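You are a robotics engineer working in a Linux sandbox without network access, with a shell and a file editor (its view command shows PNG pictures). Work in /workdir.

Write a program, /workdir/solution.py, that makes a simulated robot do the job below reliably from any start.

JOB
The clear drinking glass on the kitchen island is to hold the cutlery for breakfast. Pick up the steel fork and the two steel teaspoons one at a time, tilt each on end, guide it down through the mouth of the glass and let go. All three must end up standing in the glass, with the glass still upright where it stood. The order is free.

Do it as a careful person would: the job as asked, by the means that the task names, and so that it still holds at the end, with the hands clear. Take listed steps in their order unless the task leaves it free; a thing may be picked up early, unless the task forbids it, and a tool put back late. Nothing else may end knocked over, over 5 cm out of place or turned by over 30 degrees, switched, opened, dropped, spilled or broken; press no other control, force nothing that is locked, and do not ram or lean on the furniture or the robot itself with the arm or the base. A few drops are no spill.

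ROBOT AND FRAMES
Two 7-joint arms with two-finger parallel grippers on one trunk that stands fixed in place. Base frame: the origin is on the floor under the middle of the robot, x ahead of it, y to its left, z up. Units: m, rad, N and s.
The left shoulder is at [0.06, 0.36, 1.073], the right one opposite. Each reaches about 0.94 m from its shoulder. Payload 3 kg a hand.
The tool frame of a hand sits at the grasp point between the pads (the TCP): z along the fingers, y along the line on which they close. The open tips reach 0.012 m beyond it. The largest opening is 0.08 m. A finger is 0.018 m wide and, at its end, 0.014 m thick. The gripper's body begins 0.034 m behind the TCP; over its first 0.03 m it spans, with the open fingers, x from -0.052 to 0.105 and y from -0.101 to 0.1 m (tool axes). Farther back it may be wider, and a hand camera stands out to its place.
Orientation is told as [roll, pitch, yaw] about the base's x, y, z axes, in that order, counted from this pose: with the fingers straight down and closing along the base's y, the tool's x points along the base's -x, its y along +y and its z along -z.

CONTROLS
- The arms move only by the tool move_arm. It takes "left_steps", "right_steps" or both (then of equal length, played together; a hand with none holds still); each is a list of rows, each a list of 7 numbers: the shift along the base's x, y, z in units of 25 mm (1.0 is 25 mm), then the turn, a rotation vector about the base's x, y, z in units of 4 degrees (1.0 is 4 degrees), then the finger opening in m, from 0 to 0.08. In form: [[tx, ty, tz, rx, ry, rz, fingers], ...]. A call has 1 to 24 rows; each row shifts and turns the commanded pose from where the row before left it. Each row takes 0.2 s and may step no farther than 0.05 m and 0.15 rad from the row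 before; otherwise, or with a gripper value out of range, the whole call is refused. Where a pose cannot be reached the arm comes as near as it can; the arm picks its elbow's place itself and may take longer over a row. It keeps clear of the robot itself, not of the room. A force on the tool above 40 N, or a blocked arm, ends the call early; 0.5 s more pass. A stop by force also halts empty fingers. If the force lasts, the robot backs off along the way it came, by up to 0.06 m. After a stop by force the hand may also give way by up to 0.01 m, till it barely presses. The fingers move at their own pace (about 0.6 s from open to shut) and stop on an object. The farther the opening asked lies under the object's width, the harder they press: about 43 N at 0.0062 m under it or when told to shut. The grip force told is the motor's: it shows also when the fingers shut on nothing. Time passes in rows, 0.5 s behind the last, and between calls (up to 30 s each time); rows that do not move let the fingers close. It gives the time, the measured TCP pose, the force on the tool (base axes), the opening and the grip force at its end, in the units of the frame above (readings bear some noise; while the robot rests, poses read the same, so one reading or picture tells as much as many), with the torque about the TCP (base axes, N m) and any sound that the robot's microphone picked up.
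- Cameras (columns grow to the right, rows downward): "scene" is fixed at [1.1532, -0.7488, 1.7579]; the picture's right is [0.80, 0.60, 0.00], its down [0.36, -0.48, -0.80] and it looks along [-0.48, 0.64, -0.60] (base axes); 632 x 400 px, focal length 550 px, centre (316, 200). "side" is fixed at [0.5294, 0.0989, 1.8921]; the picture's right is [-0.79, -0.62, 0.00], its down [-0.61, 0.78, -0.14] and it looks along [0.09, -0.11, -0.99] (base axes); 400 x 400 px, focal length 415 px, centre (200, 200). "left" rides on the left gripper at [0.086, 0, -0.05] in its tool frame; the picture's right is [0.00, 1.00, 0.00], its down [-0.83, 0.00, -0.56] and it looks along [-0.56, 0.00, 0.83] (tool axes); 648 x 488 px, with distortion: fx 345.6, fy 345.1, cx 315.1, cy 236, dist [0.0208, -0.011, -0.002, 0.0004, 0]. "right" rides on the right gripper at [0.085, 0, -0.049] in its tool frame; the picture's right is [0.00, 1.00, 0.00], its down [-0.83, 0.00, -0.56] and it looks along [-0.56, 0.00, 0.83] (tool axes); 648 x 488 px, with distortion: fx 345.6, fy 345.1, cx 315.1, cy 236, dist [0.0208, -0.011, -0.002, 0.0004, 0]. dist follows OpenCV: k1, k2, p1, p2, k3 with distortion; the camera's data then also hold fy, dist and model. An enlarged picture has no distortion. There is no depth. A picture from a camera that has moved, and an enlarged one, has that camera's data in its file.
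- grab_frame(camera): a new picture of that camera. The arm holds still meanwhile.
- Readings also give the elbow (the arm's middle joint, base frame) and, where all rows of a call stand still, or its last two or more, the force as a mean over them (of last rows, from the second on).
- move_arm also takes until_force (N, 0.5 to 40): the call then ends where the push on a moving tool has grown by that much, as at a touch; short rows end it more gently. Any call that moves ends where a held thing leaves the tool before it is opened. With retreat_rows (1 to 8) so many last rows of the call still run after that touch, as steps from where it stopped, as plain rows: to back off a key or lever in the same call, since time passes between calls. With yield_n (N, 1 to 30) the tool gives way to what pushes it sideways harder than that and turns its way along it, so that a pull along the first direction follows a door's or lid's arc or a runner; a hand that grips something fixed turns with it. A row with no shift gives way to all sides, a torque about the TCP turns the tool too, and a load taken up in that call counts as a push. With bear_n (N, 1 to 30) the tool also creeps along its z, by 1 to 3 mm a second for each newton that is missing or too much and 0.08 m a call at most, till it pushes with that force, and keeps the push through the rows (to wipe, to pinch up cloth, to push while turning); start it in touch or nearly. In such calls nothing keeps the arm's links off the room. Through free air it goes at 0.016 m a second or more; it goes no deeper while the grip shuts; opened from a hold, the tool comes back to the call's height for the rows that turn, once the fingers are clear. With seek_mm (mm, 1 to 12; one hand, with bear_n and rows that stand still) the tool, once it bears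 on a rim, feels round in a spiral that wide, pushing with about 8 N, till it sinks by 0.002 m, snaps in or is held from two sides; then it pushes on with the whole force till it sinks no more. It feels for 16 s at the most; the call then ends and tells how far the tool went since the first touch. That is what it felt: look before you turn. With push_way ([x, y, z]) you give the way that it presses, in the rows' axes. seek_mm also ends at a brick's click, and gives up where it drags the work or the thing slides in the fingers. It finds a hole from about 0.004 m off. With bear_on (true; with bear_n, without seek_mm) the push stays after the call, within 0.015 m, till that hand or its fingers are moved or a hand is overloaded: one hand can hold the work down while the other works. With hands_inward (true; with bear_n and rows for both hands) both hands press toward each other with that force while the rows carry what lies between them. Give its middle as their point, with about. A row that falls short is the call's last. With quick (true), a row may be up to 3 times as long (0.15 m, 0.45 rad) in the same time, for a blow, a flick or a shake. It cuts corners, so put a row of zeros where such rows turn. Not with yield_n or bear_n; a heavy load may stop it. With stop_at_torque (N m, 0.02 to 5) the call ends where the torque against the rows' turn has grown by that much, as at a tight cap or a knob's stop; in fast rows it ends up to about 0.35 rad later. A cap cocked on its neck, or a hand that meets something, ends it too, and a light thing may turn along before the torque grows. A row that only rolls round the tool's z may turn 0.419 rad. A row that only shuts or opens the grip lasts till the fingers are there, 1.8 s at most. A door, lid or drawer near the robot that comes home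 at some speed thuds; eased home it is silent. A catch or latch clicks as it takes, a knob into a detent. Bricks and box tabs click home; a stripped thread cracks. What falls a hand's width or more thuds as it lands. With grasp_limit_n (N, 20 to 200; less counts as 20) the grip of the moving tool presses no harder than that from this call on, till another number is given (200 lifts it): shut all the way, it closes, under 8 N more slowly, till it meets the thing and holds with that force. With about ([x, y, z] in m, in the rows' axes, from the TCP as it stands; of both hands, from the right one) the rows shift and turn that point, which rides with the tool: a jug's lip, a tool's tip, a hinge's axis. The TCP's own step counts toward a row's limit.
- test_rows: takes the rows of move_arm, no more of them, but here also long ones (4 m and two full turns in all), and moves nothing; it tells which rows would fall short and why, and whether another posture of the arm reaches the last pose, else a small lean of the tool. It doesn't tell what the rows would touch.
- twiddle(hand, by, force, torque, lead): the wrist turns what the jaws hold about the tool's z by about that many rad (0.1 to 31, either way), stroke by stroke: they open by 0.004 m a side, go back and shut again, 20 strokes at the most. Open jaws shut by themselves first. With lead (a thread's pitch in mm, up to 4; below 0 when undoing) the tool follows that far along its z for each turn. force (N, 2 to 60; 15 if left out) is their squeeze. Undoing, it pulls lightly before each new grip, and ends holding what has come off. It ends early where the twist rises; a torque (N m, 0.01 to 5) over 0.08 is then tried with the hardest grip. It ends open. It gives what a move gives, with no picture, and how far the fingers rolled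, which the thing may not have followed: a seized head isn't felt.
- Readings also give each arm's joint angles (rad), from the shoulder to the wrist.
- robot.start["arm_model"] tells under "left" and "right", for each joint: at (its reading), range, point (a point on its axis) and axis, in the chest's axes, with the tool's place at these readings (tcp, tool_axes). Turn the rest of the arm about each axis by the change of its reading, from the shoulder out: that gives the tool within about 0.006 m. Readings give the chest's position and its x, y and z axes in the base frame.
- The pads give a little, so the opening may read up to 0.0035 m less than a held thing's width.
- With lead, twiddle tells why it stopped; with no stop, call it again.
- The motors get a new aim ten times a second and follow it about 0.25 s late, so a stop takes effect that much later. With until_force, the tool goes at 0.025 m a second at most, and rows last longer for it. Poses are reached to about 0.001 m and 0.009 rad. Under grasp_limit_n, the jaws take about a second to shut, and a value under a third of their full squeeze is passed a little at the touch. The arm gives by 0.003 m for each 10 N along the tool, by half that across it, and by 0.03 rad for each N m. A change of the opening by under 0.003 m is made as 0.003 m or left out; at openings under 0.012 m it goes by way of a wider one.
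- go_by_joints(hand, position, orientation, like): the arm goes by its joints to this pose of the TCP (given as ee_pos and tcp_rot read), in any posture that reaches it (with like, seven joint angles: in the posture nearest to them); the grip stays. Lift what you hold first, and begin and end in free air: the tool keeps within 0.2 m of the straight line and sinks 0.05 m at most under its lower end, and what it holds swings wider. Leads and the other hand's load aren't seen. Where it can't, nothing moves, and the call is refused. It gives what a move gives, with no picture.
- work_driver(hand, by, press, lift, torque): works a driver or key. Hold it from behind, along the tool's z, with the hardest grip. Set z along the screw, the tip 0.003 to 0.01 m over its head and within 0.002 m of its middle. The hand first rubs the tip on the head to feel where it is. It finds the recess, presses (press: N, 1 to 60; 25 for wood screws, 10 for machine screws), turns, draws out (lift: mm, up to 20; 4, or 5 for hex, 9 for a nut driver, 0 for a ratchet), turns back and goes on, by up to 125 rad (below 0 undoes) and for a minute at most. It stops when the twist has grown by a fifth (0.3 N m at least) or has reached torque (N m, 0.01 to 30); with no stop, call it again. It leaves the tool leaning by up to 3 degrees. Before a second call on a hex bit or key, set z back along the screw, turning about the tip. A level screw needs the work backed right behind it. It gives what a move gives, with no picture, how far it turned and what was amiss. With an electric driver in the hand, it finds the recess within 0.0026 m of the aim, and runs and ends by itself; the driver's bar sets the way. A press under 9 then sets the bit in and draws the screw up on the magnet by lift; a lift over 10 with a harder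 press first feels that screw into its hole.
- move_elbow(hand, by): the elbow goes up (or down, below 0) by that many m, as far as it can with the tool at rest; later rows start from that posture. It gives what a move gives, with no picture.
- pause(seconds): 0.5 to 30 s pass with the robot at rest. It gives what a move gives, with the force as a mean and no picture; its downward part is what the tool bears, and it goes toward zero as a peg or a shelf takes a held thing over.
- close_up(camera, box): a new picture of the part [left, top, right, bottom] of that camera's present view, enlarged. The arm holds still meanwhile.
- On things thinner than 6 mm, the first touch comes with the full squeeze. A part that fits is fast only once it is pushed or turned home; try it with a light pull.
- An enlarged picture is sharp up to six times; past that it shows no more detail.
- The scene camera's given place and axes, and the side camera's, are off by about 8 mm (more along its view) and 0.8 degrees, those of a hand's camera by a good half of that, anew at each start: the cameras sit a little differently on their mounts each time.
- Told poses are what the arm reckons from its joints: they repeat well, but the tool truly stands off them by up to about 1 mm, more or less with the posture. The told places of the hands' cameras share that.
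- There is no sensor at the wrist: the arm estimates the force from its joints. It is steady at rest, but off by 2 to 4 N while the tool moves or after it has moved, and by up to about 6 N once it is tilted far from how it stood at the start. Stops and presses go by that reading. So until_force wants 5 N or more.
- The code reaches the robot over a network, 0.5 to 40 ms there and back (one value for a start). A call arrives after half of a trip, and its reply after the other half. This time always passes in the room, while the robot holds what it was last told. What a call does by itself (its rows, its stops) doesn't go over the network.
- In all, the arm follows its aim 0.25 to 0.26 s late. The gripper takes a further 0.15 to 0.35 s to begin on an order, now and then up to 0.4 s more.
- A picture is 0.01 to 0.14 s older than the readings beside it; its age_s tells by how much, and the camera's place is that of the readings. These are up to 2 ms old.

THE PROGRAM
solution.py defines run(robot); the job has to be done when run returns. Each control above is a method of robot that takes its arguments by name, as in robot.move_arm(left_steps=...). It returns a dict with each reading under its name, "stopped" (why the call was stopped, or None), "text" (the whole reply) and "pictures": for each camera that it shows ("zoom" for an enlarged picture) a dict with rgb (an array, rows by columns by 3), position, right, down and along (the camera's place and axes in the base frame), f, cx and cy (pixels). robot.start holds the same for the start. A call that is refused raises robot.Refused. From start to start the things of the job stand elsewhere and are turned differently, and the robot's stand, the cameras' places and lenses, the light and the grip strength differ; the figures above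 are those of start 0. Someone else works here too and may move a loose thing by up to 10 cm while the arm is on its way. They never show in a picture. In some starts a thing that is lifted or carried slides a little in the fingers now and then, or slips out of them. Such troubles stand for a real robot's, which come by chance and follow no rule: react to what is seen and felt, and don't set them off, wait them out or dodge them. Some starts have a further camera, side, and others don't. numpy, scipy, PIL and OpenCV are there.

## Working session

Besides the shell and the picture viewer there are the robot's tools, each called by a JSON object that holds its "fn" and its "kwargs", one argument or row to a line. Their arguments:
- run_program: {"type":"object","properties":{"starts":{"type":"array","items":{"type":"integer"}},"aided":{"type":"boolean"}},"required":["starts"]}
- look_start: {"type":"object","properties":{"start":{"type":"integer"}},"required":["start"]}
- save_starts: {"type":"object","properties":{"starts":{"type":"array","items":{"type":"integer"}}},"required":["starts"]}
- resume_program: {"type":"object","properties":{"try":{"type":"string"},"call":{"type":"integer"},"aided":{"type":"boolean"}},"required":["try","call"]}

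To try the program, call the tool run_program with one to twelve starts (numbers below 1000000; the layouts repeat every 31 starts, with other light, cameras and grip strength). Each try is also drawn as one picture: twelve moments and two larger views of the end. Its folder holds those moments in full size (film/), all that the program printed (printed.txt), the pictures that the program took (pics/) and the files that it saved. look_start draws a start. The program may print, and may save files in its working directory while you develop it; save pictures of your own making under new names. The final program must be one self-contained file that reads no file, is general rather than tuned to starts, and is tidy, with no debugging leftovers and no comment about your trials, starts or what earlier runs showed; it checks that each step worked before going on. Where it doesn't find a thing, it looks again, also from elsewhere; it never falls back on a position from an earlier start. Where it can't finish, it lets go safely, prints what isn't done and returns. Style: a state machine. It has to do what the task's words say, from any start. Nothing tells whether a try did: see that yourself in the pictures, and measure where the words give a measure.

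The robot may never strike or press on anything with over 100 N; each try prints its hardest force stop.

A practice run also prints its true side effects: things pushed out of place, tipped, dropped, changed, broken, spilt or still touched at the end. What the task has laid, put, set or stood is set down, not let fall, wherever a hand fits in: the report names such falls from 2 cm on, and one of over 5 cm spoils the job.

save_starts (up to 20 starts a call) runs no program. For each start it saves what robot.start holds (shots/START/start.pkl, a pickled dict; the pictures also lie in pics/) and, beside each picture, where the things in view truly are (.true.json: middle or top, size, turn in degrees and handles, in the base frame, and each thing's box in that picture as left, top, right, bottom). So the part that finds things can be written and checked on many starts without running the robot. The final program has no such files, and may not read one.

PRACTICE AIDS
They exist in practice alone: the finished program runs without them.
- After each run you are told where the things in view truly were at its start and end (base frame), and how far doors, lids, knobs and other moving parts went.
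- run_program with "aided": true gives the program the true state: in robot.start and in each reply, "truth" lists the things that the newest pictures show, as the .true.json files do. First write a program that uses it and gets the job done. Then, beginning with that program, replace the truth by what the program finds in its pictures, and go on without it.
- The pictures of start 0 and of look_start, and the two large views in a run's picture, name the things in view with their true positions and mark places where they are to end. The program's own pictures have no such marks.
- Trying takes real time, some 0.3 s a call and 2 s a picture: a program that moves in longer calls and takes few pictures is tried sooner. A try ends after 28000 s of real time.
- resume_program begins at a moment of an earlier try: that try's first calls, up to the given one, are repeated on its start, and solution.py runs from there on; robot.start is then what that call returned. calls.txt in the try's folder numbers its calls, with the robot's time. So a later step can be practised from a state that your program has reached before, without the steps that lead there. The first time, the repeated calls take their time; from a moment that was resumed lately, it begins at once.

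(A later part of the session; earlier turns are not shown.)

View /workdir/v/b.png

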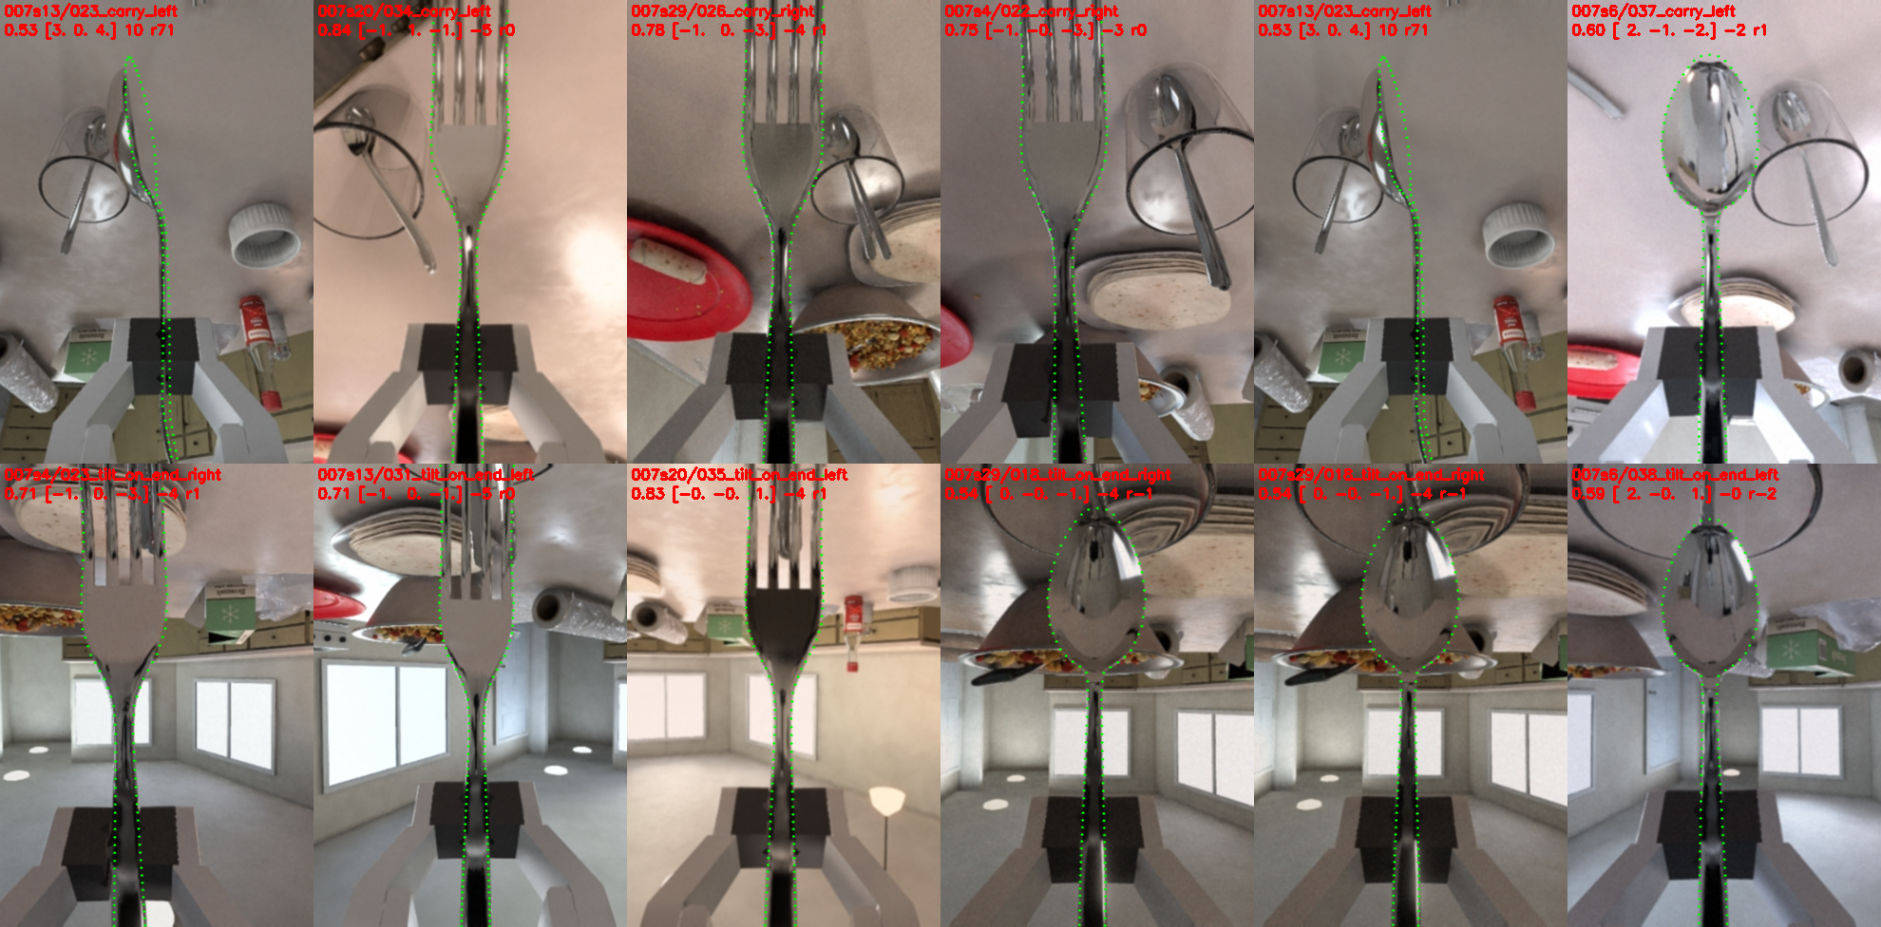

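```bash
cd /workdir; ls; wc -l src/* dev/*; cat src/a_geometry.py
```

```text
dev
mont.py
pics
runs
shots
solution.py
src
start0
summ.py
v
  323 src/a_geometry.py
  332 src/b_plan.py
  188 src/c_vision.py
  105 src/d_rig.py
  285 src/e_job.py
   29 dev/aided.py
   45 dev/base.py
   23 dev/e1.py
   37 dev/e2.py
   36 dev/lib.py
   25 dev/meas.py
   20 dev/meas2.py
   29 dev/off1.py
   19 dev/ortho.py
   14 dev/pk.py
   51 dev/spy.py
   14 dev/t_glass.py
   19 dev/t_held.py
   21 dev/t_lying.py
 1615 total
"""Stand a fork and two teaspoons in a drinking glass.

A piece is taken by its handle with the fingers leaning towards its head, so that the hand
camera sees all of it. It is tilted on end, lowered head first along the near wall of the glass
and let go leaning slightly away from the hand; so the pieces come to rest against the far rim
and the near side stays free for the next. A piece that cannot be taken that way is first laid
over to a place where it can.

A tool pose is [x, y, z, heading, lean, roll]. At zero lean and roll the fingers point down and
the camera's side of the hand faces the heading; the lean swings the fingers towards the heading.
"""
from collections import Counter
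from dataclasses import dataclass, replace
from itertools import product

import cv2
import numpy as np
from scipy import ndimage
from scipy.spatial.transform import Rotation

MM = 0.001
DEG = np.pi / 180

WORKTOP_HEIGHT = 0.91       # as expected of a kitchen island; the fingertips feel the true height

GLASS_HEIGHT = 92 * MM
GLASS_RADIUS = 39 * MM
GLASS_FLOOR = 12 * MM
GLASS_INSIDE = (32 * MM, 36 * MM)   # inner radius at the floor and at the rim

# Along each piece from the handle's end to the tip: place, half width, height when lying (mm).
PROFILES = {
    "teaspoon": np.array([
        (-69, 0, 2), (-68.5, 1.7, 2), (-67, 3.2, 2), (-64, 4.2, 2), (-45, 4.1, 2.3), (-30, 3.6, 5.3),
        (-10, 2.8, 9.3), (10, 2.1, 12.6), (18, 1.9, 13), (24, 2.2, 12), (26, 4.5, 11.3), (28, 7.6, 11),
        (31, 10.3, 10.5), (37, 12.9, 10.5), (45, 13.8, 10.5), (53, 12.6, 10.5), (60, 9.9, 10.7),
        (65, 6.8, 11), (69, 3.4, 11), (69.5, 0, 11)]) * MM,
    "fork": np.array([
        (-97, 0, 2), (-96.5, 2.2, 2), (-95, 4.2, 2), (-92, 5.6, 2), (-72, 5.4, 2.5), (-55, 4.9, 4.8),
        (-30, 3.9, 8.3), (-5, 2.8, 11.3), (12, 2.3, 12.5), (19, 2.8, 12), (25, 5, 11),
        (32, 9, 9), (39, 11.4, 7), (48, 12.2, 4), (60, 11.8, 1.3), (68, 11.4, 1.8),
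        (78, 11, 6), (88, 10.6, 13), (96.9, 10.2, 20), (97, 0, 20)]) * MM,
}
WANTED = {"teaspoon": 2, "fork": 1}
BALANCE_POINT = np.array([5, 0, 7]) * MM

PAD_HALF_WIDTH = 9 * MM
PAD_REACH = 12 * MM
FINGER_THICKNESS = 15 * MM

# The hand camera in the tool frame: its place, and as columns its right, down and along.
CAMERA_PLACE = np.array([86, 0, -50]) * MM
CAMERA_AXES = np.array([(0, 1, 0), (-0.827, 0, -0.562), (-0.562, 0, 0.827)]).T

# The map of the worktop: its first cell's x and y, a cell's size, and the number of cells.
GRID_CORNER = np.array([0.42, -0.62])
GRID_STEP = 2 * MM
GRID_SHAPE = (380, 620)

# The hand without its fingers as boxes in the tool frame: lowest and highest corner (mm).
HAND_BOXES = np.array([
    [(-22, -104, -115), (22, 104, -34)],
    [(-32, -60, -115), (32, 60, -45)],
    [(-53, -20, -85), (-30, 20, -45)],
    [(74, -18, -87), (112, 18, -49)],
    [(30, -8, -102), (80, 8, -70)],
    [(-47, -47, -300), (47, 47, -110)],
    [(-80, -95, -158), (0, 95, -112)],
]) * MM


def wrap(angle):
    return (angle + np.pi) % (2 * np.pi) - np.pi


def direction(angle):
    return np.stack([np.cos(angle), np.sin(angle), np.zeros_like(angle)], -1)


def turn(axis, angle):
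    """Rotation matrices about one unit axis by any array of angles."""
    cross = np.cross(np.eye(3), axis)
    angle = np.asarray(angle, float)[..., None, None]
    return np.eye(3) + np.sin(angle) * cross + (1 - np.cos(angle)) * (cross @ cross)


X_AXIS, Y_AXIS, UP = np.eye(3)


def apply(matrices, vectors):
    return (matrices @ np.asarray(vectors)[..., None])[..., 0]


def tool_axes(poses):
    poses = np.asarray(poses)
    return (turn(UP, poses[..., 3]) @ turn(X_AXIS, poses[..., 5]) @ turn(Y_AXIS, -poses[..., 4])
            @ np.diag([1.0, -1.0, -1.0]))


def raised(poses, height):
    return poses + np.array([0, 0, height, 0, 0, 0])


def between(start, end, shift, angle):
    """Poses from start (left out) to end, no farther apart than shift and angle."""
    change = end - start
    count = max(1, int(np.ceil(max(np.linalg.norm(change[:3]) / shift,
                                   np.abs(change[3:]).sum() / angle))))
    return start + change * (np.arange(1, count + 1) / count)[:, None]


def densified(stops, shift=20 * MM, angle=0.1):
    return np.concatenate([between(a, b, shift, angle) for a, b in zip(stops, stops[1:])])


def profile_at(kind, along, flipped=False):
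    """Half width and height above the worktop at places along a lying piece."""
    places, widths, heights = PROFILES[kind].T
    if flipped:
        neck = np.argmax(heights * (places < 30 * MM))
        slope = (heights[neck] - heights[0]) / (places[neck] - places[0])
        heights = slope * places - heights
        heights = heights - heights.min() + 1.5 * MM
    return np.interp(along, places, widths), np.interp(along, places, heights)


def body_points(kind, flipped=False, spacing=6 * MM):
    """Points on the two edges and the middle line of a piece, in its own frame."""
    places, widths, _ = PROFILES[kind].T
    way = np.r_[0, np.cumsum(np.hypot(np.diff(places), np.diff(widths)))]
    along = np.interp(np.linspace(0, way[-1], int(way[-1] / spacing) + 1), way, places)
    width, height = profile_at(kind, along, flipped)
    hollow = 0.7 * width * (along > 24 * MM) * (kind == "teaspoon")
    belly = height + (1 if flipped else -1) * np.maximum(hollow, 1.7 * MM)
    return np.concatenate([np.column_stack([along, side * width, level])
                           for side, level in ((-1, height), (1, height), (0, belly))])


def tip_point(kind, flipped=False):
    along = PROFILES[kind][-1, 0]
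    return np.array([along, 0, profile_at(kind, along, flipped)[1]])


@dataclass
class Piece:
    """A piece of cutlery; its x axis points to its head. Frame: the base's, or a hand's if held."""
    kind: str
    origin: np.ndarray
    axes: np.ndarray
    flipped: bool = False

    @staticmethod
    def lying(kind, origin, yaw, flipped=False):
        return Piece(kind, np.array(origin, float), turn(UP, yaw), flipped)

    @property
    def yaw(self):
        return np.arctan2(self.axes[1, 0], self.axes[0, 0])

    def place(self, points):
        return self.origin + points @ self.axes.T

    def points(self, spacing=6 * MM):
        return self.place(body_points(self.kind, self.flipped, spacing))

    def into(self, origin, axes):
        return replace(self, origin=(self.origin - origin) @ axes, axes=axes.T @ self.axes)

    def out_of(self, origin, axes):
        return replace(self, origin=origin + axes @ self.origin, axes=axes @ self.axes)


def standing_piece(kind, glass, azimuth, lift=0.0):
    """A piece at rest in the glass: the tip at the wall, the handle on the rim opposite."""
    tip = tip_point(kind)
    rise = GLASS_HEIGHT - GLASS_FLOOR - 3 * MM - lift
    span = sum(GLASS_INSIDE) - 6 * MM
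    along = tip[0] - np.hypot(rise, span)
    chord = tip - [along, 0, profile_at(kind, along)[1]]
    pitch = np.arctan2(rise, span) + np.arctan2(chord[2], chord[0])
    axes = turn(UP, azimuth + np.pi) @ turn(Y_AXIS, pitch)
    foot = (glass - (GLASS_INSIDE[0] - 2 * MM) * direction(azimuth)
            + (GLASS_FLOOR + 3 * MM + lift) * UP)
    return Piece(kind, foot - axes @ tip, axes)


def glass_points(glass):
    ring = GLASS_RADIUS * direction(np.arange(0, 360, 15) * DEG)
    return np.concatenate([glass + ring + height * UP
                           for height in np.linspace(15 * MM, GLASS_HEIGHT, 5)])


def finger_boxes(opening):
    half = opening / 2
    boxes = []
    for near, far, thickness in ((-6 * MM, PAD_REACH, FINGER_THICKNESS), (-34 * MM, -6 * MM, 26 * MM)):
        boxes.append([(-PAD_HALF_WIDTH, half, near), (PAD_HALF_WIDTH, half + thickness, far)])
        boxes.append([(-PAD_HALF_WIDTH, -half - thickness, near), (PAD_HALF_WIDTH, -half, far)])
    return np.array(boxes)


def tool_boxes(opening, held=None):
    """Boxes in the tool frame around the hand, its fingers and the piece it holds."""
    boxes = [HAND_BOXES, finger_boxes(opening)]
    if held is not None:
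        points = held.points().reshape(3, -1, 3).transpose(1, 0, 2)
        boxes.append([(part.min((0, 1)), part.max((0, 1))) for part in np.array_split(points, 6)])
    return np.concatenate(boxes)


def box_clearance(poses, boxes, points):
    """For each pose, the least distance between boxes on the tool and points in the room."""
    clearance = np.full(len(poses), 1.0)
    if len(points):
        local = ((points - poses[:, None, :3]) @ tool_axes(poses)).astype(np.float32)
        for low, high in boxes.astype(np.float32):
            outside = np.maximum(np.maximum(low - local, local - high), 0)
            clearance = np.minimum(clearance, np.sqrt((outside ** 2).sum(-1).min(-1)))
    return clearance


def lowest_point(poses, boxes):
    """For each pose, the height of the lowest corner of boxes on the tool."""
    upward = tool_axes(poses)[:, None, 2, :]
    return poses[:, 2] + np.minimum(upward * boxes[:, 0], upward * boxes[:, 1]).sum(-1).min(-1)


class Kinematics:
    """One arm's joint model, worked for many poses at once."""

    def __init__(self, model, chest, chest_axes):
        self.rest = np.array(model["at"])
        self.low, self.high = np.array(model["range"]).T
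        self.pivots = chest + np.array(model["point"]) @ chest_axes
        self.axes = np.array(model["axis"]) @ chest_axes
        self.axes /= np.linalg.norm(self.axes, axis=1, keepdims=True)
        self.tcp = chest + np.array(model["tcp"]) @ chest_axes
        self.tool = (np.array(model["tool_axes"]) @ chest_axes).T
        self.shoulder = self.pivots[0]
        self.full_reach = (np.linalg.norm(self.pivots[3] - self.shoulder)
                           + np.linalg.norm(self.pivots[5] - self.pivots[3]))

    def forward(self, joints):
        """TCP, tool axes, and a point on and the direction of each joint's axis."""
        rotation = np.broadcast_to(np.eye(3), (len(joints), 3, 3))
        offset = np.zeros((len(joints), 3))
        pivots, axes = [], []
        for pivot, axis, angle in zip(self.pivots, self.axes, (joints - self.rest).T):
            pivots.append(rotation @ pivot + offset)
            axes.append(rotation @ axis)
            rotation = rotation @ turn(axis, angle)
            offset = pivots[-1] - rotation @ pivot
        return rotation @ self.tcp + offset, rotation @ self.tool, np.stack(pivots, 1), np.stack(axes, 1)

    def bearing(self, points):
        offset = points[..., :2] - self.shoulder[:2]
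        return np.arctan2(offset[..., 1], offset[..., 0])

    def wrist_angle(self, poses):
        """The last joint's angle that the poses' headings ask for, roughly."""
        return np.sign(self.axes[6, 2]) * (poses[..., 3] - np.pi - self.bearing(poses))

    def unwound(self, poses):
        """The poses with whole turns added to their headings so as to suit the last joint."""
        poses = np.array(poses)
        excess = self.wrist_angle(poses) - (self.low[6] + self.high[6]) / 2
        poses[..., 3] -= np.sign(self.axes[6, 2]) * (excess - wrap(excess))
        return poses

    def stretch(self, poses):
        """The least distance from shoulder to wrist at which each pose can be had."""
        forward = tool_axes(poses)[:, :, 2]
        wrist = (self.pivots[5] - self.tcp) @ self.tool
        offset = poses[:, :3] + wrist[2] * forward - self.shoulder
        along = (offset * forward).sum(-1)
        across = np.linalg.norm(offset - along[:, None] * forward, axis=-1)
        return np.hypot(along, across - np.hypot(*wrist[:2]))

    def solve(self, poses):
        """Joint angles for the poses, from an elbow-up posture, and the distance left over."""
        joints = np.tile([0, 0.3, 0, 1.7, 0, 1.4, 0], (len(poses), 1)).astype(float)
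        joints[:, 0] = np.sign(self.axes[0, 2]) * self.bearing(poses)
        joints[:, 6] = self.wrist_angle(poses)
        goal = tool_axes(poses)
        for _ in range(30):
            joints = np.clip(joints, self.low + 0.1, self.high - 0.1)
            tcp, tool, pivots, axes = self.forward(joints)
            twist = 0.5 * np.cross(tool, goal, axis=1).sum(-1)
            error = np.concatenate([poses[:, :3] - tcp, 0.3 * twist], -1)
            jacobian = np.concatenate([np.cross(axes, tcp[:, None] - pivots), 0.3 * axes], -1)
            room = np.minimum(joints - self.low, self.high - joints)
            weighted = jacobian * np.clip((room - 0.08) / 0.3, 0.02, 1)[..., None]
            normal = jacobian.transpose(0, 2, 1) @ weighted + 2e-4 * np.eye(6)
            step = apply(weighted, np.linalg.solve(normal, error[..., None])[..., 0])
            joints = joints + step * np.minimum(1, 0.3 / (np.abs(step).max(-1, keepdims=True) + 1e-9))
        return joints, np.linalg.norm(error, axis=-1)

    def strain(self, poses, obstacles, table):
        """A cost for each pose: 0 if easy, about 1 at the arm's limits, infinite if not to be had."""
        cost = np.full(len(poses), np.inf)
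        near = self.stretch(poses) < self.full_reach
        if near.any():
            joints, miss = self.solve(poses[near])
            _, _, pivots, axes = self.forward(joints)
            slack = self.full_reach - np.linalg.norm(pivots[:, 5] - self.shoulder, axis=-1)
            room = np.minimum(joints - self.low, self.high - joints).min(-1)
            clear = link_clearance(pivots, axes, obstacles, table)
            able = (miss < 1 * MM) & (slack > 5 * MM) & (clear > 10 * MM)
            cost[near] = np.where(able, np.exp(-(slack - 5 * MM) / (15 * MM)) + np.exp(-(room - 0.1) / 0.15)
                                  + np.exp(-(clear - 10 * MM) / (15 * MM)), np.inf)
        return cost


def link_clearance(pivots, axes, obstacles, table):
    """The least distance of the wrist and forearm from the worktop and from points in the room."""
    elbow, wrist, across = pivots[:, 3], pivots[:, 5], axes[:, 5]
    centres = np.stack([wrist, wrist + 0.06 * across, wrist - 0.06 * across]
                       + [wrist + part * (elbow - wrist) for part in (0.25, 0.5, 0.75, 1)], 1)
    distance = centres[..., 2].min(-1) - table
    if len(obstacles):
        gaps = np.linalg.norm(centres[:, :, None] - obstacles[::3], axis=-1)
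        distance = np.minimum(distance, gaps.min((1, 2)))
    return distance - 0.065
```

```bash
cd /workdir; cat src/b_plan.py
```

```text
# ---------------------------------------------------------------------------------- planning

HANDLE_LEAN = 34 * DEG      # puts the hand camera squarely over a lying piece
ENTRY_LEAN = 6 * DEG        # of a piece on end, away from the hand, as it enters the glass
RELEASE_LEANS = np.array([6, 12, 18, 24]) * DEG
RELEASE_OPENING = 20 * MM

# Places along a piece where it may be taken (mm), each with a cost.
HANDLE_GRIPS = {"teaspoon": {-24: 0, -32: 0.3, -40: 0.8}, "fork": {-25: 0, -38: 0.2, -50: 0.6}}
OTHER_GRIPS = {
    "teaspoon": {-57: 1.6, -45: 1.2, -30: 0.4, -15: 0.1, 0: 0, 10: 0.1, 44: 0.7, 53: 1.3},
    "fork": {-88: 2.0, -70: 1.4, -50: 0.5, -30: 0.2, -10: 0, 6: 0.1, 46: 1.2},
}


@dataclass
class Grip:
    """A way to take a piece. With a target it is laid over to there, else it goes in the glass."""
    hand: str
    along: float
    facing: float       # 0 with the camera on the head's side, pi with it on the handle's
    lean: float
    roll: float
    opening: float
    cost: float = 0.0
    target: Piece = None

    def pose_on(self, piece):
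        pose = np.array([0, 0, 0, piece.yaw + self.facing, self.lean, self.roll])
        height = profile_at(piece.kind, self.along, piece.flipped)[1]
        pose[2] = -lowest_point(pose[None], finger_boxes(self.opening))[0]
        axes = tool_axes(pose)
        corner = axes @ [-PAD_HALF_WIDTH * np.clip(self.lean / (15 * DEG), -1, 1), 0, PAD_REACH]
        corner += axes[:, 2] * min(0.0, (height - pose[2] - corner[2]) / axes[2, 2]) * (self.roll != 0)
        pose[:2] -= corner[:2]
        pose[:3] += piece.place(np.array([self.along, 0, 0]))
        return pose

    def depth_on(self, piece):
        """How far the pads reach below the piece's middle line."""
        height = profile_at(piece.kind, self.along, piece.flipped)[1]
        return height - (self.opening / 2 + FINGER_THICKNESS) * abs(np.sin(self.roll))


class Scene:
    """What is known of the island just now."""

    def __init__(self):
        self.table = WORKTOP_HEIGHT
        self.glass = None       # the middle of its foot
        self.lying = []
        self.standing = []      # (kind, azimuth towards which it leans)
        self.room = None        # on GRID: the distance to the nearest clutter or edge
        self.clutter = np.zeros((0, 3))

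    def missing(self):
        """The kinds of the pieces that are known neither to lie nor to stand."""
        known = Counter(piece.kind for piece in self.lying) + Counter(kind for kind, _ in self.standing)
        return list((Counter(WANTED) - known).elements())

    def contents(self):
        return [standing_piece(kind, self.glass, azimuth, 6 * MM * layer)
                for layer, (kind, azimuth) in enumerate(self.standing)]

    def tall_points(self):
        if self.glass is None:
            return self.clutter
        return np.concatenate([glass_points(self.glass), self.clutter]
                              + [piece.points(15 * MM) for piece in self.contents()])

    def low_points(self, without=None):
        return np.concatenate([np.zeros((0, 3))] + [piece.points(12 * MM) for piece in self.lying
                                                    if piece is not without])

    def top(self):
        """The height of the glass with what stands in it."""
        return max([self.table + GLASS_HEIGHT] + [piece.points()[:, 2].max() for piece in self.contents()])

    def room_at(self, points):
        cells = ((points[..., :2] - GRID_CORNER) / GRID_STEP).reshape(-1, 2).T
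        return ndimage.map_coordinates(self.room, cells, order=1).reshape(points.shape[:-1])


class Planner:
    def __init__(self, arms, scene):
        self.arms = arms
        self.scene = scene

    def grip_costs(self, hand, poses, opening, piece):
        """The cost of bringing the open hand down to each pose, from clearance and reach."""
        arm, scene = self.arms[hand], self.scene
        poses = arm.unwound(poses)
        tall, low = scene.tall_points(), scene.low_points(piece)
        whole = tool_boxes(opening)
        wide = box_clearance(poses, whole, tall)
        if any(kind == "fork" for kind, _ in scene.standing):
            for height in (0.04, 0.08):
                wide = np.minimum(wide, box_clearance(raised(poses, height), whole, tall))
        narrow = np.minimum(box_clearance(poses, whole, low),
                            lowest_point(poses, HAND_BOXES) - scene.table)
        cost = (2 * np.exp(-(wide - 8 * MM) / (10 * MM)) + np.exp(-(narrow - 3 * MM) / (4 * MM)))
        cost[(wide < 8 * MM) | (narrow < 3 * MM)] = np.inf
        for height in (0, 0.05):
            able = np.isfinite(cost)
            cost[able] += arm.strain(raised(poses[able], height), tall, scene.table) / 2
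        return cost

    def rated(self, grips, piece):
        """The grips that can be made on the piece, with the cost of making them added, best first."""
        able = []
        for key in {(grip.hand, grip.opening) for grip in grips}:
            group = [grip for grip in grips if (grip.hand, grip.opening) == key]
            costs = self.grip_costs(key[0], np.array([grip.pose_on(piece) for grip in group]), key[1], piece)
            able += [replace(grip, cost=grip.cost + cost) for grip, cost in zip(group, costs)
                     if np.isfinite(cost)]
        return sorted(able, key=lambda grip: grip.cost)

    @staticmethod
    def handle_grips(kind, hands):
        return [Grip(hand, along * MM, 0.0, HANDLE_LEAN, 0.0, 28 * MM, cost + hands[hand])
                for hand in hands for along, cost in HANDLE_GRIPS[kind].items()]

    def other_grips(self, piece):
        grips = []
        for along, cost in OTHER_GRIPS[piece.kind].items():
            width = 2 * profile_at(piece.kind, along * MM)[0]
            opening = 44 * MM if width > 15 * MM else 24 * MM
            grips += [Grip(hand, along * MM, (facing + skew) * DEG, lean * DEG, roll * DEG, opening,
                           cost + abs(roll) / 12 + abs(skew) / 12 + abs(lean - 20) / 100)
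                      for hand in self.arms for facing in (0, 180) for lean in (-15, 0, 20, 34)
                      for roll, skew in ((0, 0), (-8, 0), (8, 0), (-16, 0), (16, 0), (0, -22), (0, 22))]
        return [grip for grip in grips if grip.depth_on(piece) > (3.5 if grip.roll else 1) * MM]

    def serving_hands(self, piece):
        """The hands that could stand the piece in the glass, each with the cost of that."""
        hands = {}
        for grip in self.handle_grips(piece.kind, dict.fromkeys(self.arms, 0.0)):
            if grip.cost == 0:
                pose = grip.pose_on(piece)
                choices = self.releases(grip.hand, piece.into(pose[:3], tool_axes(pose)))
                if choices:
                    hands[grip.hand] = choices[0][0]
        least = min(hands.values(), default=0)
        return {hand: cost - least for hand, cost in hands.items()}

    def ways_to_take(self, piece):
        """Yields grips for the piece, the best first."""
        hands = self.serving_hands(piece)
        if not hands:
            return
        direct = self.rated(self.handle_grips(piece.kind, hands), piece)
        yield from (grip for grip in direct if grip.cost < 1.6)
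        places = self.places_for(piece, hands)
        grips = self.rated(self.other_grips(piece), piece)
        relays = []
        for hand in self.arms:
            for grip in [grip for grip in grips if grip.hand == hand][:4]:
                relays += self.laid_over(grip, piece, places)
        relays += [grip for grip in direct if grip.cost >= 1.6]
        yield from sorted(relays, key=lambda grip: grip.cost + (1.2 if grip.target else 0))

    def places_for(self, piece, hands):
        """Free places from which one of the hands could take the piece by its handle, with costs."""
        scene = self.scene
        others = np.concatenate([scene.low_points(piece), scene.tall_points()])[:, :2]
        places = []
        for x in np.arange(0.56, 0.88, 0.04):
            for y in np.arange(-0.32, 0.33, 0.04):
                for yaw in np.arange(0, 360, 20) * DEG:
                    place = Piece.lying(piece.kind, (x, y, scene.table), yaw, piece.flipped)
                    points = place.points(30 * MM)
                    room = scene.room_at(points).min()
                    if room > 30 * MM:
                        gap = np.linalg.norm(points[:, None, :2] - others, axis=-1).min()
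                        if gap > 45 * MM:
                            way = np.linalg.norm(place.origin - piece.origin)
                            places.append((np.exp(-(room - 30 * MM) / (25 * MM)) + 1.5 * way
                                           + 0.5 * np.exp(-(gap - 45 * MM) / (25 * MM)), place))
        if not places:
            return []
        best = np.full(len(places), np.inf)
        for grip in self.handle_grips(piece.kind, hands):
            if grip.cost == hands[grip.hand]:
                poses = np.array([grip.pose_on(place) for _, place in places])
                best = np.minimum(best, grip.cost + 2 * self.grip_costs(grip.hand, poses, grip.opening, piece))
        return [(cost + extra, place) for (cost, place), extra in zip(places, best) if extra < 1.2]

    def laid_over(self, grip, piece, places):
        """The grip with the best of the places as its target, in a list that is empty if none suits."""
        if not places:
            return []
        arm = self.arms[grip.hand]
        poses = arm.unwound([grip.pose_on(place) for _, place in places])
        swing = np.abs(poses[:, 3] - arm.unwound(grip.pose_on(piece))[3])
        costs = ([cost for cost, _ in places] + 0.15 * swing
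                 + self.grip_costs(grip.hand, poses, grip.opening, piece))
        best = np.argmin(costs)
        if not np.isfinite(costs[best]):
            return []
        return [replace(grip, cost=grip.cost + costs[best], target=places[best][1])]

    def lifted(self, hand, poses, level, held=None):
        """The poses raised till the hand and its load are above a level, and drawn in to stay in reach."""
        arm = self.arms[hand]
        poses = np.array(poses, ndmin=2)
        poses[:, 2] += np.maximum(0, level - lowest_point(poses, tool_boxes(40 * MM, held)))
        for _ in range(3):
            excess = np.maximum(0, arm.stretch(poses) - (arm.full_reach - 8 * MM))
            poses[:, :3] -= excess[:, None] * direction(arm.bearing(poses))
        return poses

    def overhang(self, poses, held):
        """For each pose, how far the held piece is from hanging well over the bare worktop."""
        if held is None:
            return np.zeros(len(poses))
        middles = poses[:, :3] + tool_axes(poses) @ held.place(BALANCE_POINT)
        return np.maximum(0, 50 * MM - self.scene.room_at(middles))

    def routes(self, hand, start, goal, levels, opening, held=None):
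        """Paths from start to goal that keep clear of the room, crossing at the given levels."""
        arm, scene = self.arms[hand], self.scene
        boxes, tall = tool_boxes(opening, held), scene.tall_points()
        margin = min(30 * MM, box_clearance(np.array([start, goal]), boxes, tall).min() - 3 * MM)
        middle = (start + goal) / 2
        middle[4:] = 0
        offset = middle[:2] - arm.shoulder[:2]
        middle[:2] = arm.shoulder[:2] + offset * min(1.0, 0.66 / np.linalg.norm(offset))
        turned = [np.r_[middle[:3], pose[3], 0, 0] for pose in (start, goal)]
        paths = []
        for level in levels:
            ends = self.lifted(hand, [start, goal], level, held)
            for stops in ([], [middle], turned):
                crossing = densified([ends[0], *stops, ends[1]])
                path = np.concatenate([densified([start, ends[0]]), self.lifted(hand, crossing, level, held),
                                       densified([ends[1], goal])])
                if box_clearance(path, boxes, tall).min() >= margin:
                    paths.append(path)
        least = self.overhang(np.array([start, goal]), held).max()
        return sorted(paths, key=lambda path: self.overhang(path, held).max() > least + 15 * MM)

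    def outlooks(self, hand, near, held=None):
        """Poses from which the hand camera sees into the glass past the fingers, best first."""
        arm, scene = self.arms[hand], self.scene
        poses, costs = [], []
        for side, lean, aside, distance in product(np.arange(-75, 76, 25) * DEG, np.array([-15, -4, 8]) * DEG,
                                                   (-0.065, 0.065), (0.19, 0.23, 0.28)):
            pose = np.array([0, 0, 0, arm.bearing(scene.glass) + np.pi + side, lean, 0])
            mouth = CAMERA_PLACE + CAMERA_AXES @ [aside, -0.1 * distance, distance]
            pose[:3] = scene.glass + GLASS_HEIGHT * UP - tool_axes(pose) @ mouth
            poses.append(pose)
            costs.append(0.4 * abs(wrap(pose[3] - near[3])) + 5 * distance + 2 * abs(lean + 4 * DEG)
                         + np.linalg.norm(pose[:2] - arm.shoulder[:2]))
        poses, tall = np.array(poses), scene.tall_points()
        costs = costs + self.overhang(poses, held) / (25 * MM) + arm.strain(poses, tall, scene.table)
        costs[box_clearance(poses, tool_boxes(RELEASE_OPENING, held), tall) < 30 * MM] = np.inf
        return [poses[i] for i in np.argsort(costs) if np.isfinite(costs[i])]

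    def releases(self, hand, held):
        """Poses at which the held piece may be let go in the glass, as (cost, pose), best first."""
        arm, scene, glass = self.arms[hand], self.scene, self.scene.glass
        tip = held.place(tip_point(held.kind, held.flipped))
        spine = np.linalg.norm(held.place(BALANCE_POINT) - tip)
        contents = np.concatenate([np.zeros((0, 3))] + [piece.points(3 * MM) for piece in scene.contents()])
        fixed = np.concatenate([glass_points(glass), contents[::4]])
        whole = tool_boxes(RELEASE_OPENING)
        poses, costs = [], []
        for lean in RELEASE_LEANS:
            for side in np.arange(-70, 71, 10) * DEG:
                ahead = arm.bearing(glass) + side
                pose = np.array([0, 0, 0, ahead + np.pi, upright_lean(held) + lean, 0])
                axes = tool_axes(pose)
                body = (held.points(4 * MM) - tip) @ axes.T
                for back, across in FOOT_PLACES:
                    foot = glass - back * direction(ahead) + across * direction(ahead + np.pi / 2)
                    gap = drop_gap(body + foot + GLASS_FLOOR * UP, glass, contents)
                    if np.isfinite(gap):
                        pose[:3] = foot + (GLASS_FLOOR + gap) * UP - axes @ tip
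                        poses.append(pose.copy())
                        fall = gap + spine * (np.cos(lean) - 1)
                        astray = max([abs(wrap(ahead - azimuth)) for _, azimuth in scene.standing], default=0)
                        costs.append(fall / (12 * MM) + 0.3 * abs(side) + 1.5 * min(astray, 1.0)
                                     + (21 * MM - back + abs(across)) / 0.05 + 0.3 * (lean == ENTRY_LEAN))
        if not poses:
            return []
        poses, costs = np.array(poses), np.array(costs)
        for _ in range(10):
            tight = box_clearance(poses, whole, fixed) < 5 * MM
            poses[tight, 2] += 3 * MM
            costs[tight] += 0.25
        costs[tight | (lowest_point(poses, HAND_BOXES) < scene.table + 15 * MM)] = np.inf
        costs[box_clearance(poses, HAND_BOXES, np.concatenate([scene.low_points(), scene.clutter])) < 8 * MM] = np.inf
        for stage in (poses, entry_poses(poses, held, glass)):
            able = np.isfinite(costs)
            costs[able] += arm.strain(stage[able], fixed, scene.table) / 2
        return [(costs[i], poses[i]) for i in np.argsort(costs) if np.isfinite(costs[i])]


# Where a tip may go down, from the glass's middle: towards the hand, and across.
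FOOT_PLACES = np.array([(21, 0), (16, 0), (16, -7), (16, 7), (8, 0), (6, -11), (6, 11), (-4, -11), (-4, 11),
                        (-4, 0), (-12, 0)]) * MM


def drop_gap(body, glass, contents):
    """How far above the glass's floor a piece going straight down must stop; infinite if it can't enter."""
    height = body[:, 2] - glass[2]
    inside = height < GLASS_HEIGHT + 10 * MM
    wall = np.interp(height[inside], (GLASS_FLOOR, GLASS_HEIGHT), GLASS_INSIDE)
    if (np.linalg.norm(body[inside, :2] - glass[:2], axis=-1) > wall - 5 * MM).any():
        return np.inf
    gap = 0.0
    if len(contents):
        over = np.linalg.norm(body[:, None, :2] - contents[:, :2], axis=-1) < 4 * MM
        gap = np.where(over, contents[:, 2] - body[:, None, 2], 0).max()
    return gap + 3 * MM if gap < 45 * MM else np.inf


def upright_lean(held):
    """The tool's lean at which the held piece balances on its tip."""
    spine = held.place(BALANCE_POINT) - held.place(tip_point(held.kind, held.flipped))
    return wrap(np.arctan2(spine[2], spine[0]) + np.pi / 2)


def entry_poses(releases, held, glass):
    """Poses with the piece on end and its tip over the rim, straight above where it will be let go."""
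    tip = held.place(tip_point(held.kind, held.flipped))
    poses = np.array(releases)
    poses[..., 4] = upright_lean(held) + ENTRY_LEAN
    poses[..., :3] += tool_axes(releases) @ tip - tool_axes(poses) @ tip
    poses[..., 2] = glass[2] + GLASS_HEIGHT + 15 * MM - (tool_axes(poses) @ tip)[..., 2]
    return poses
```

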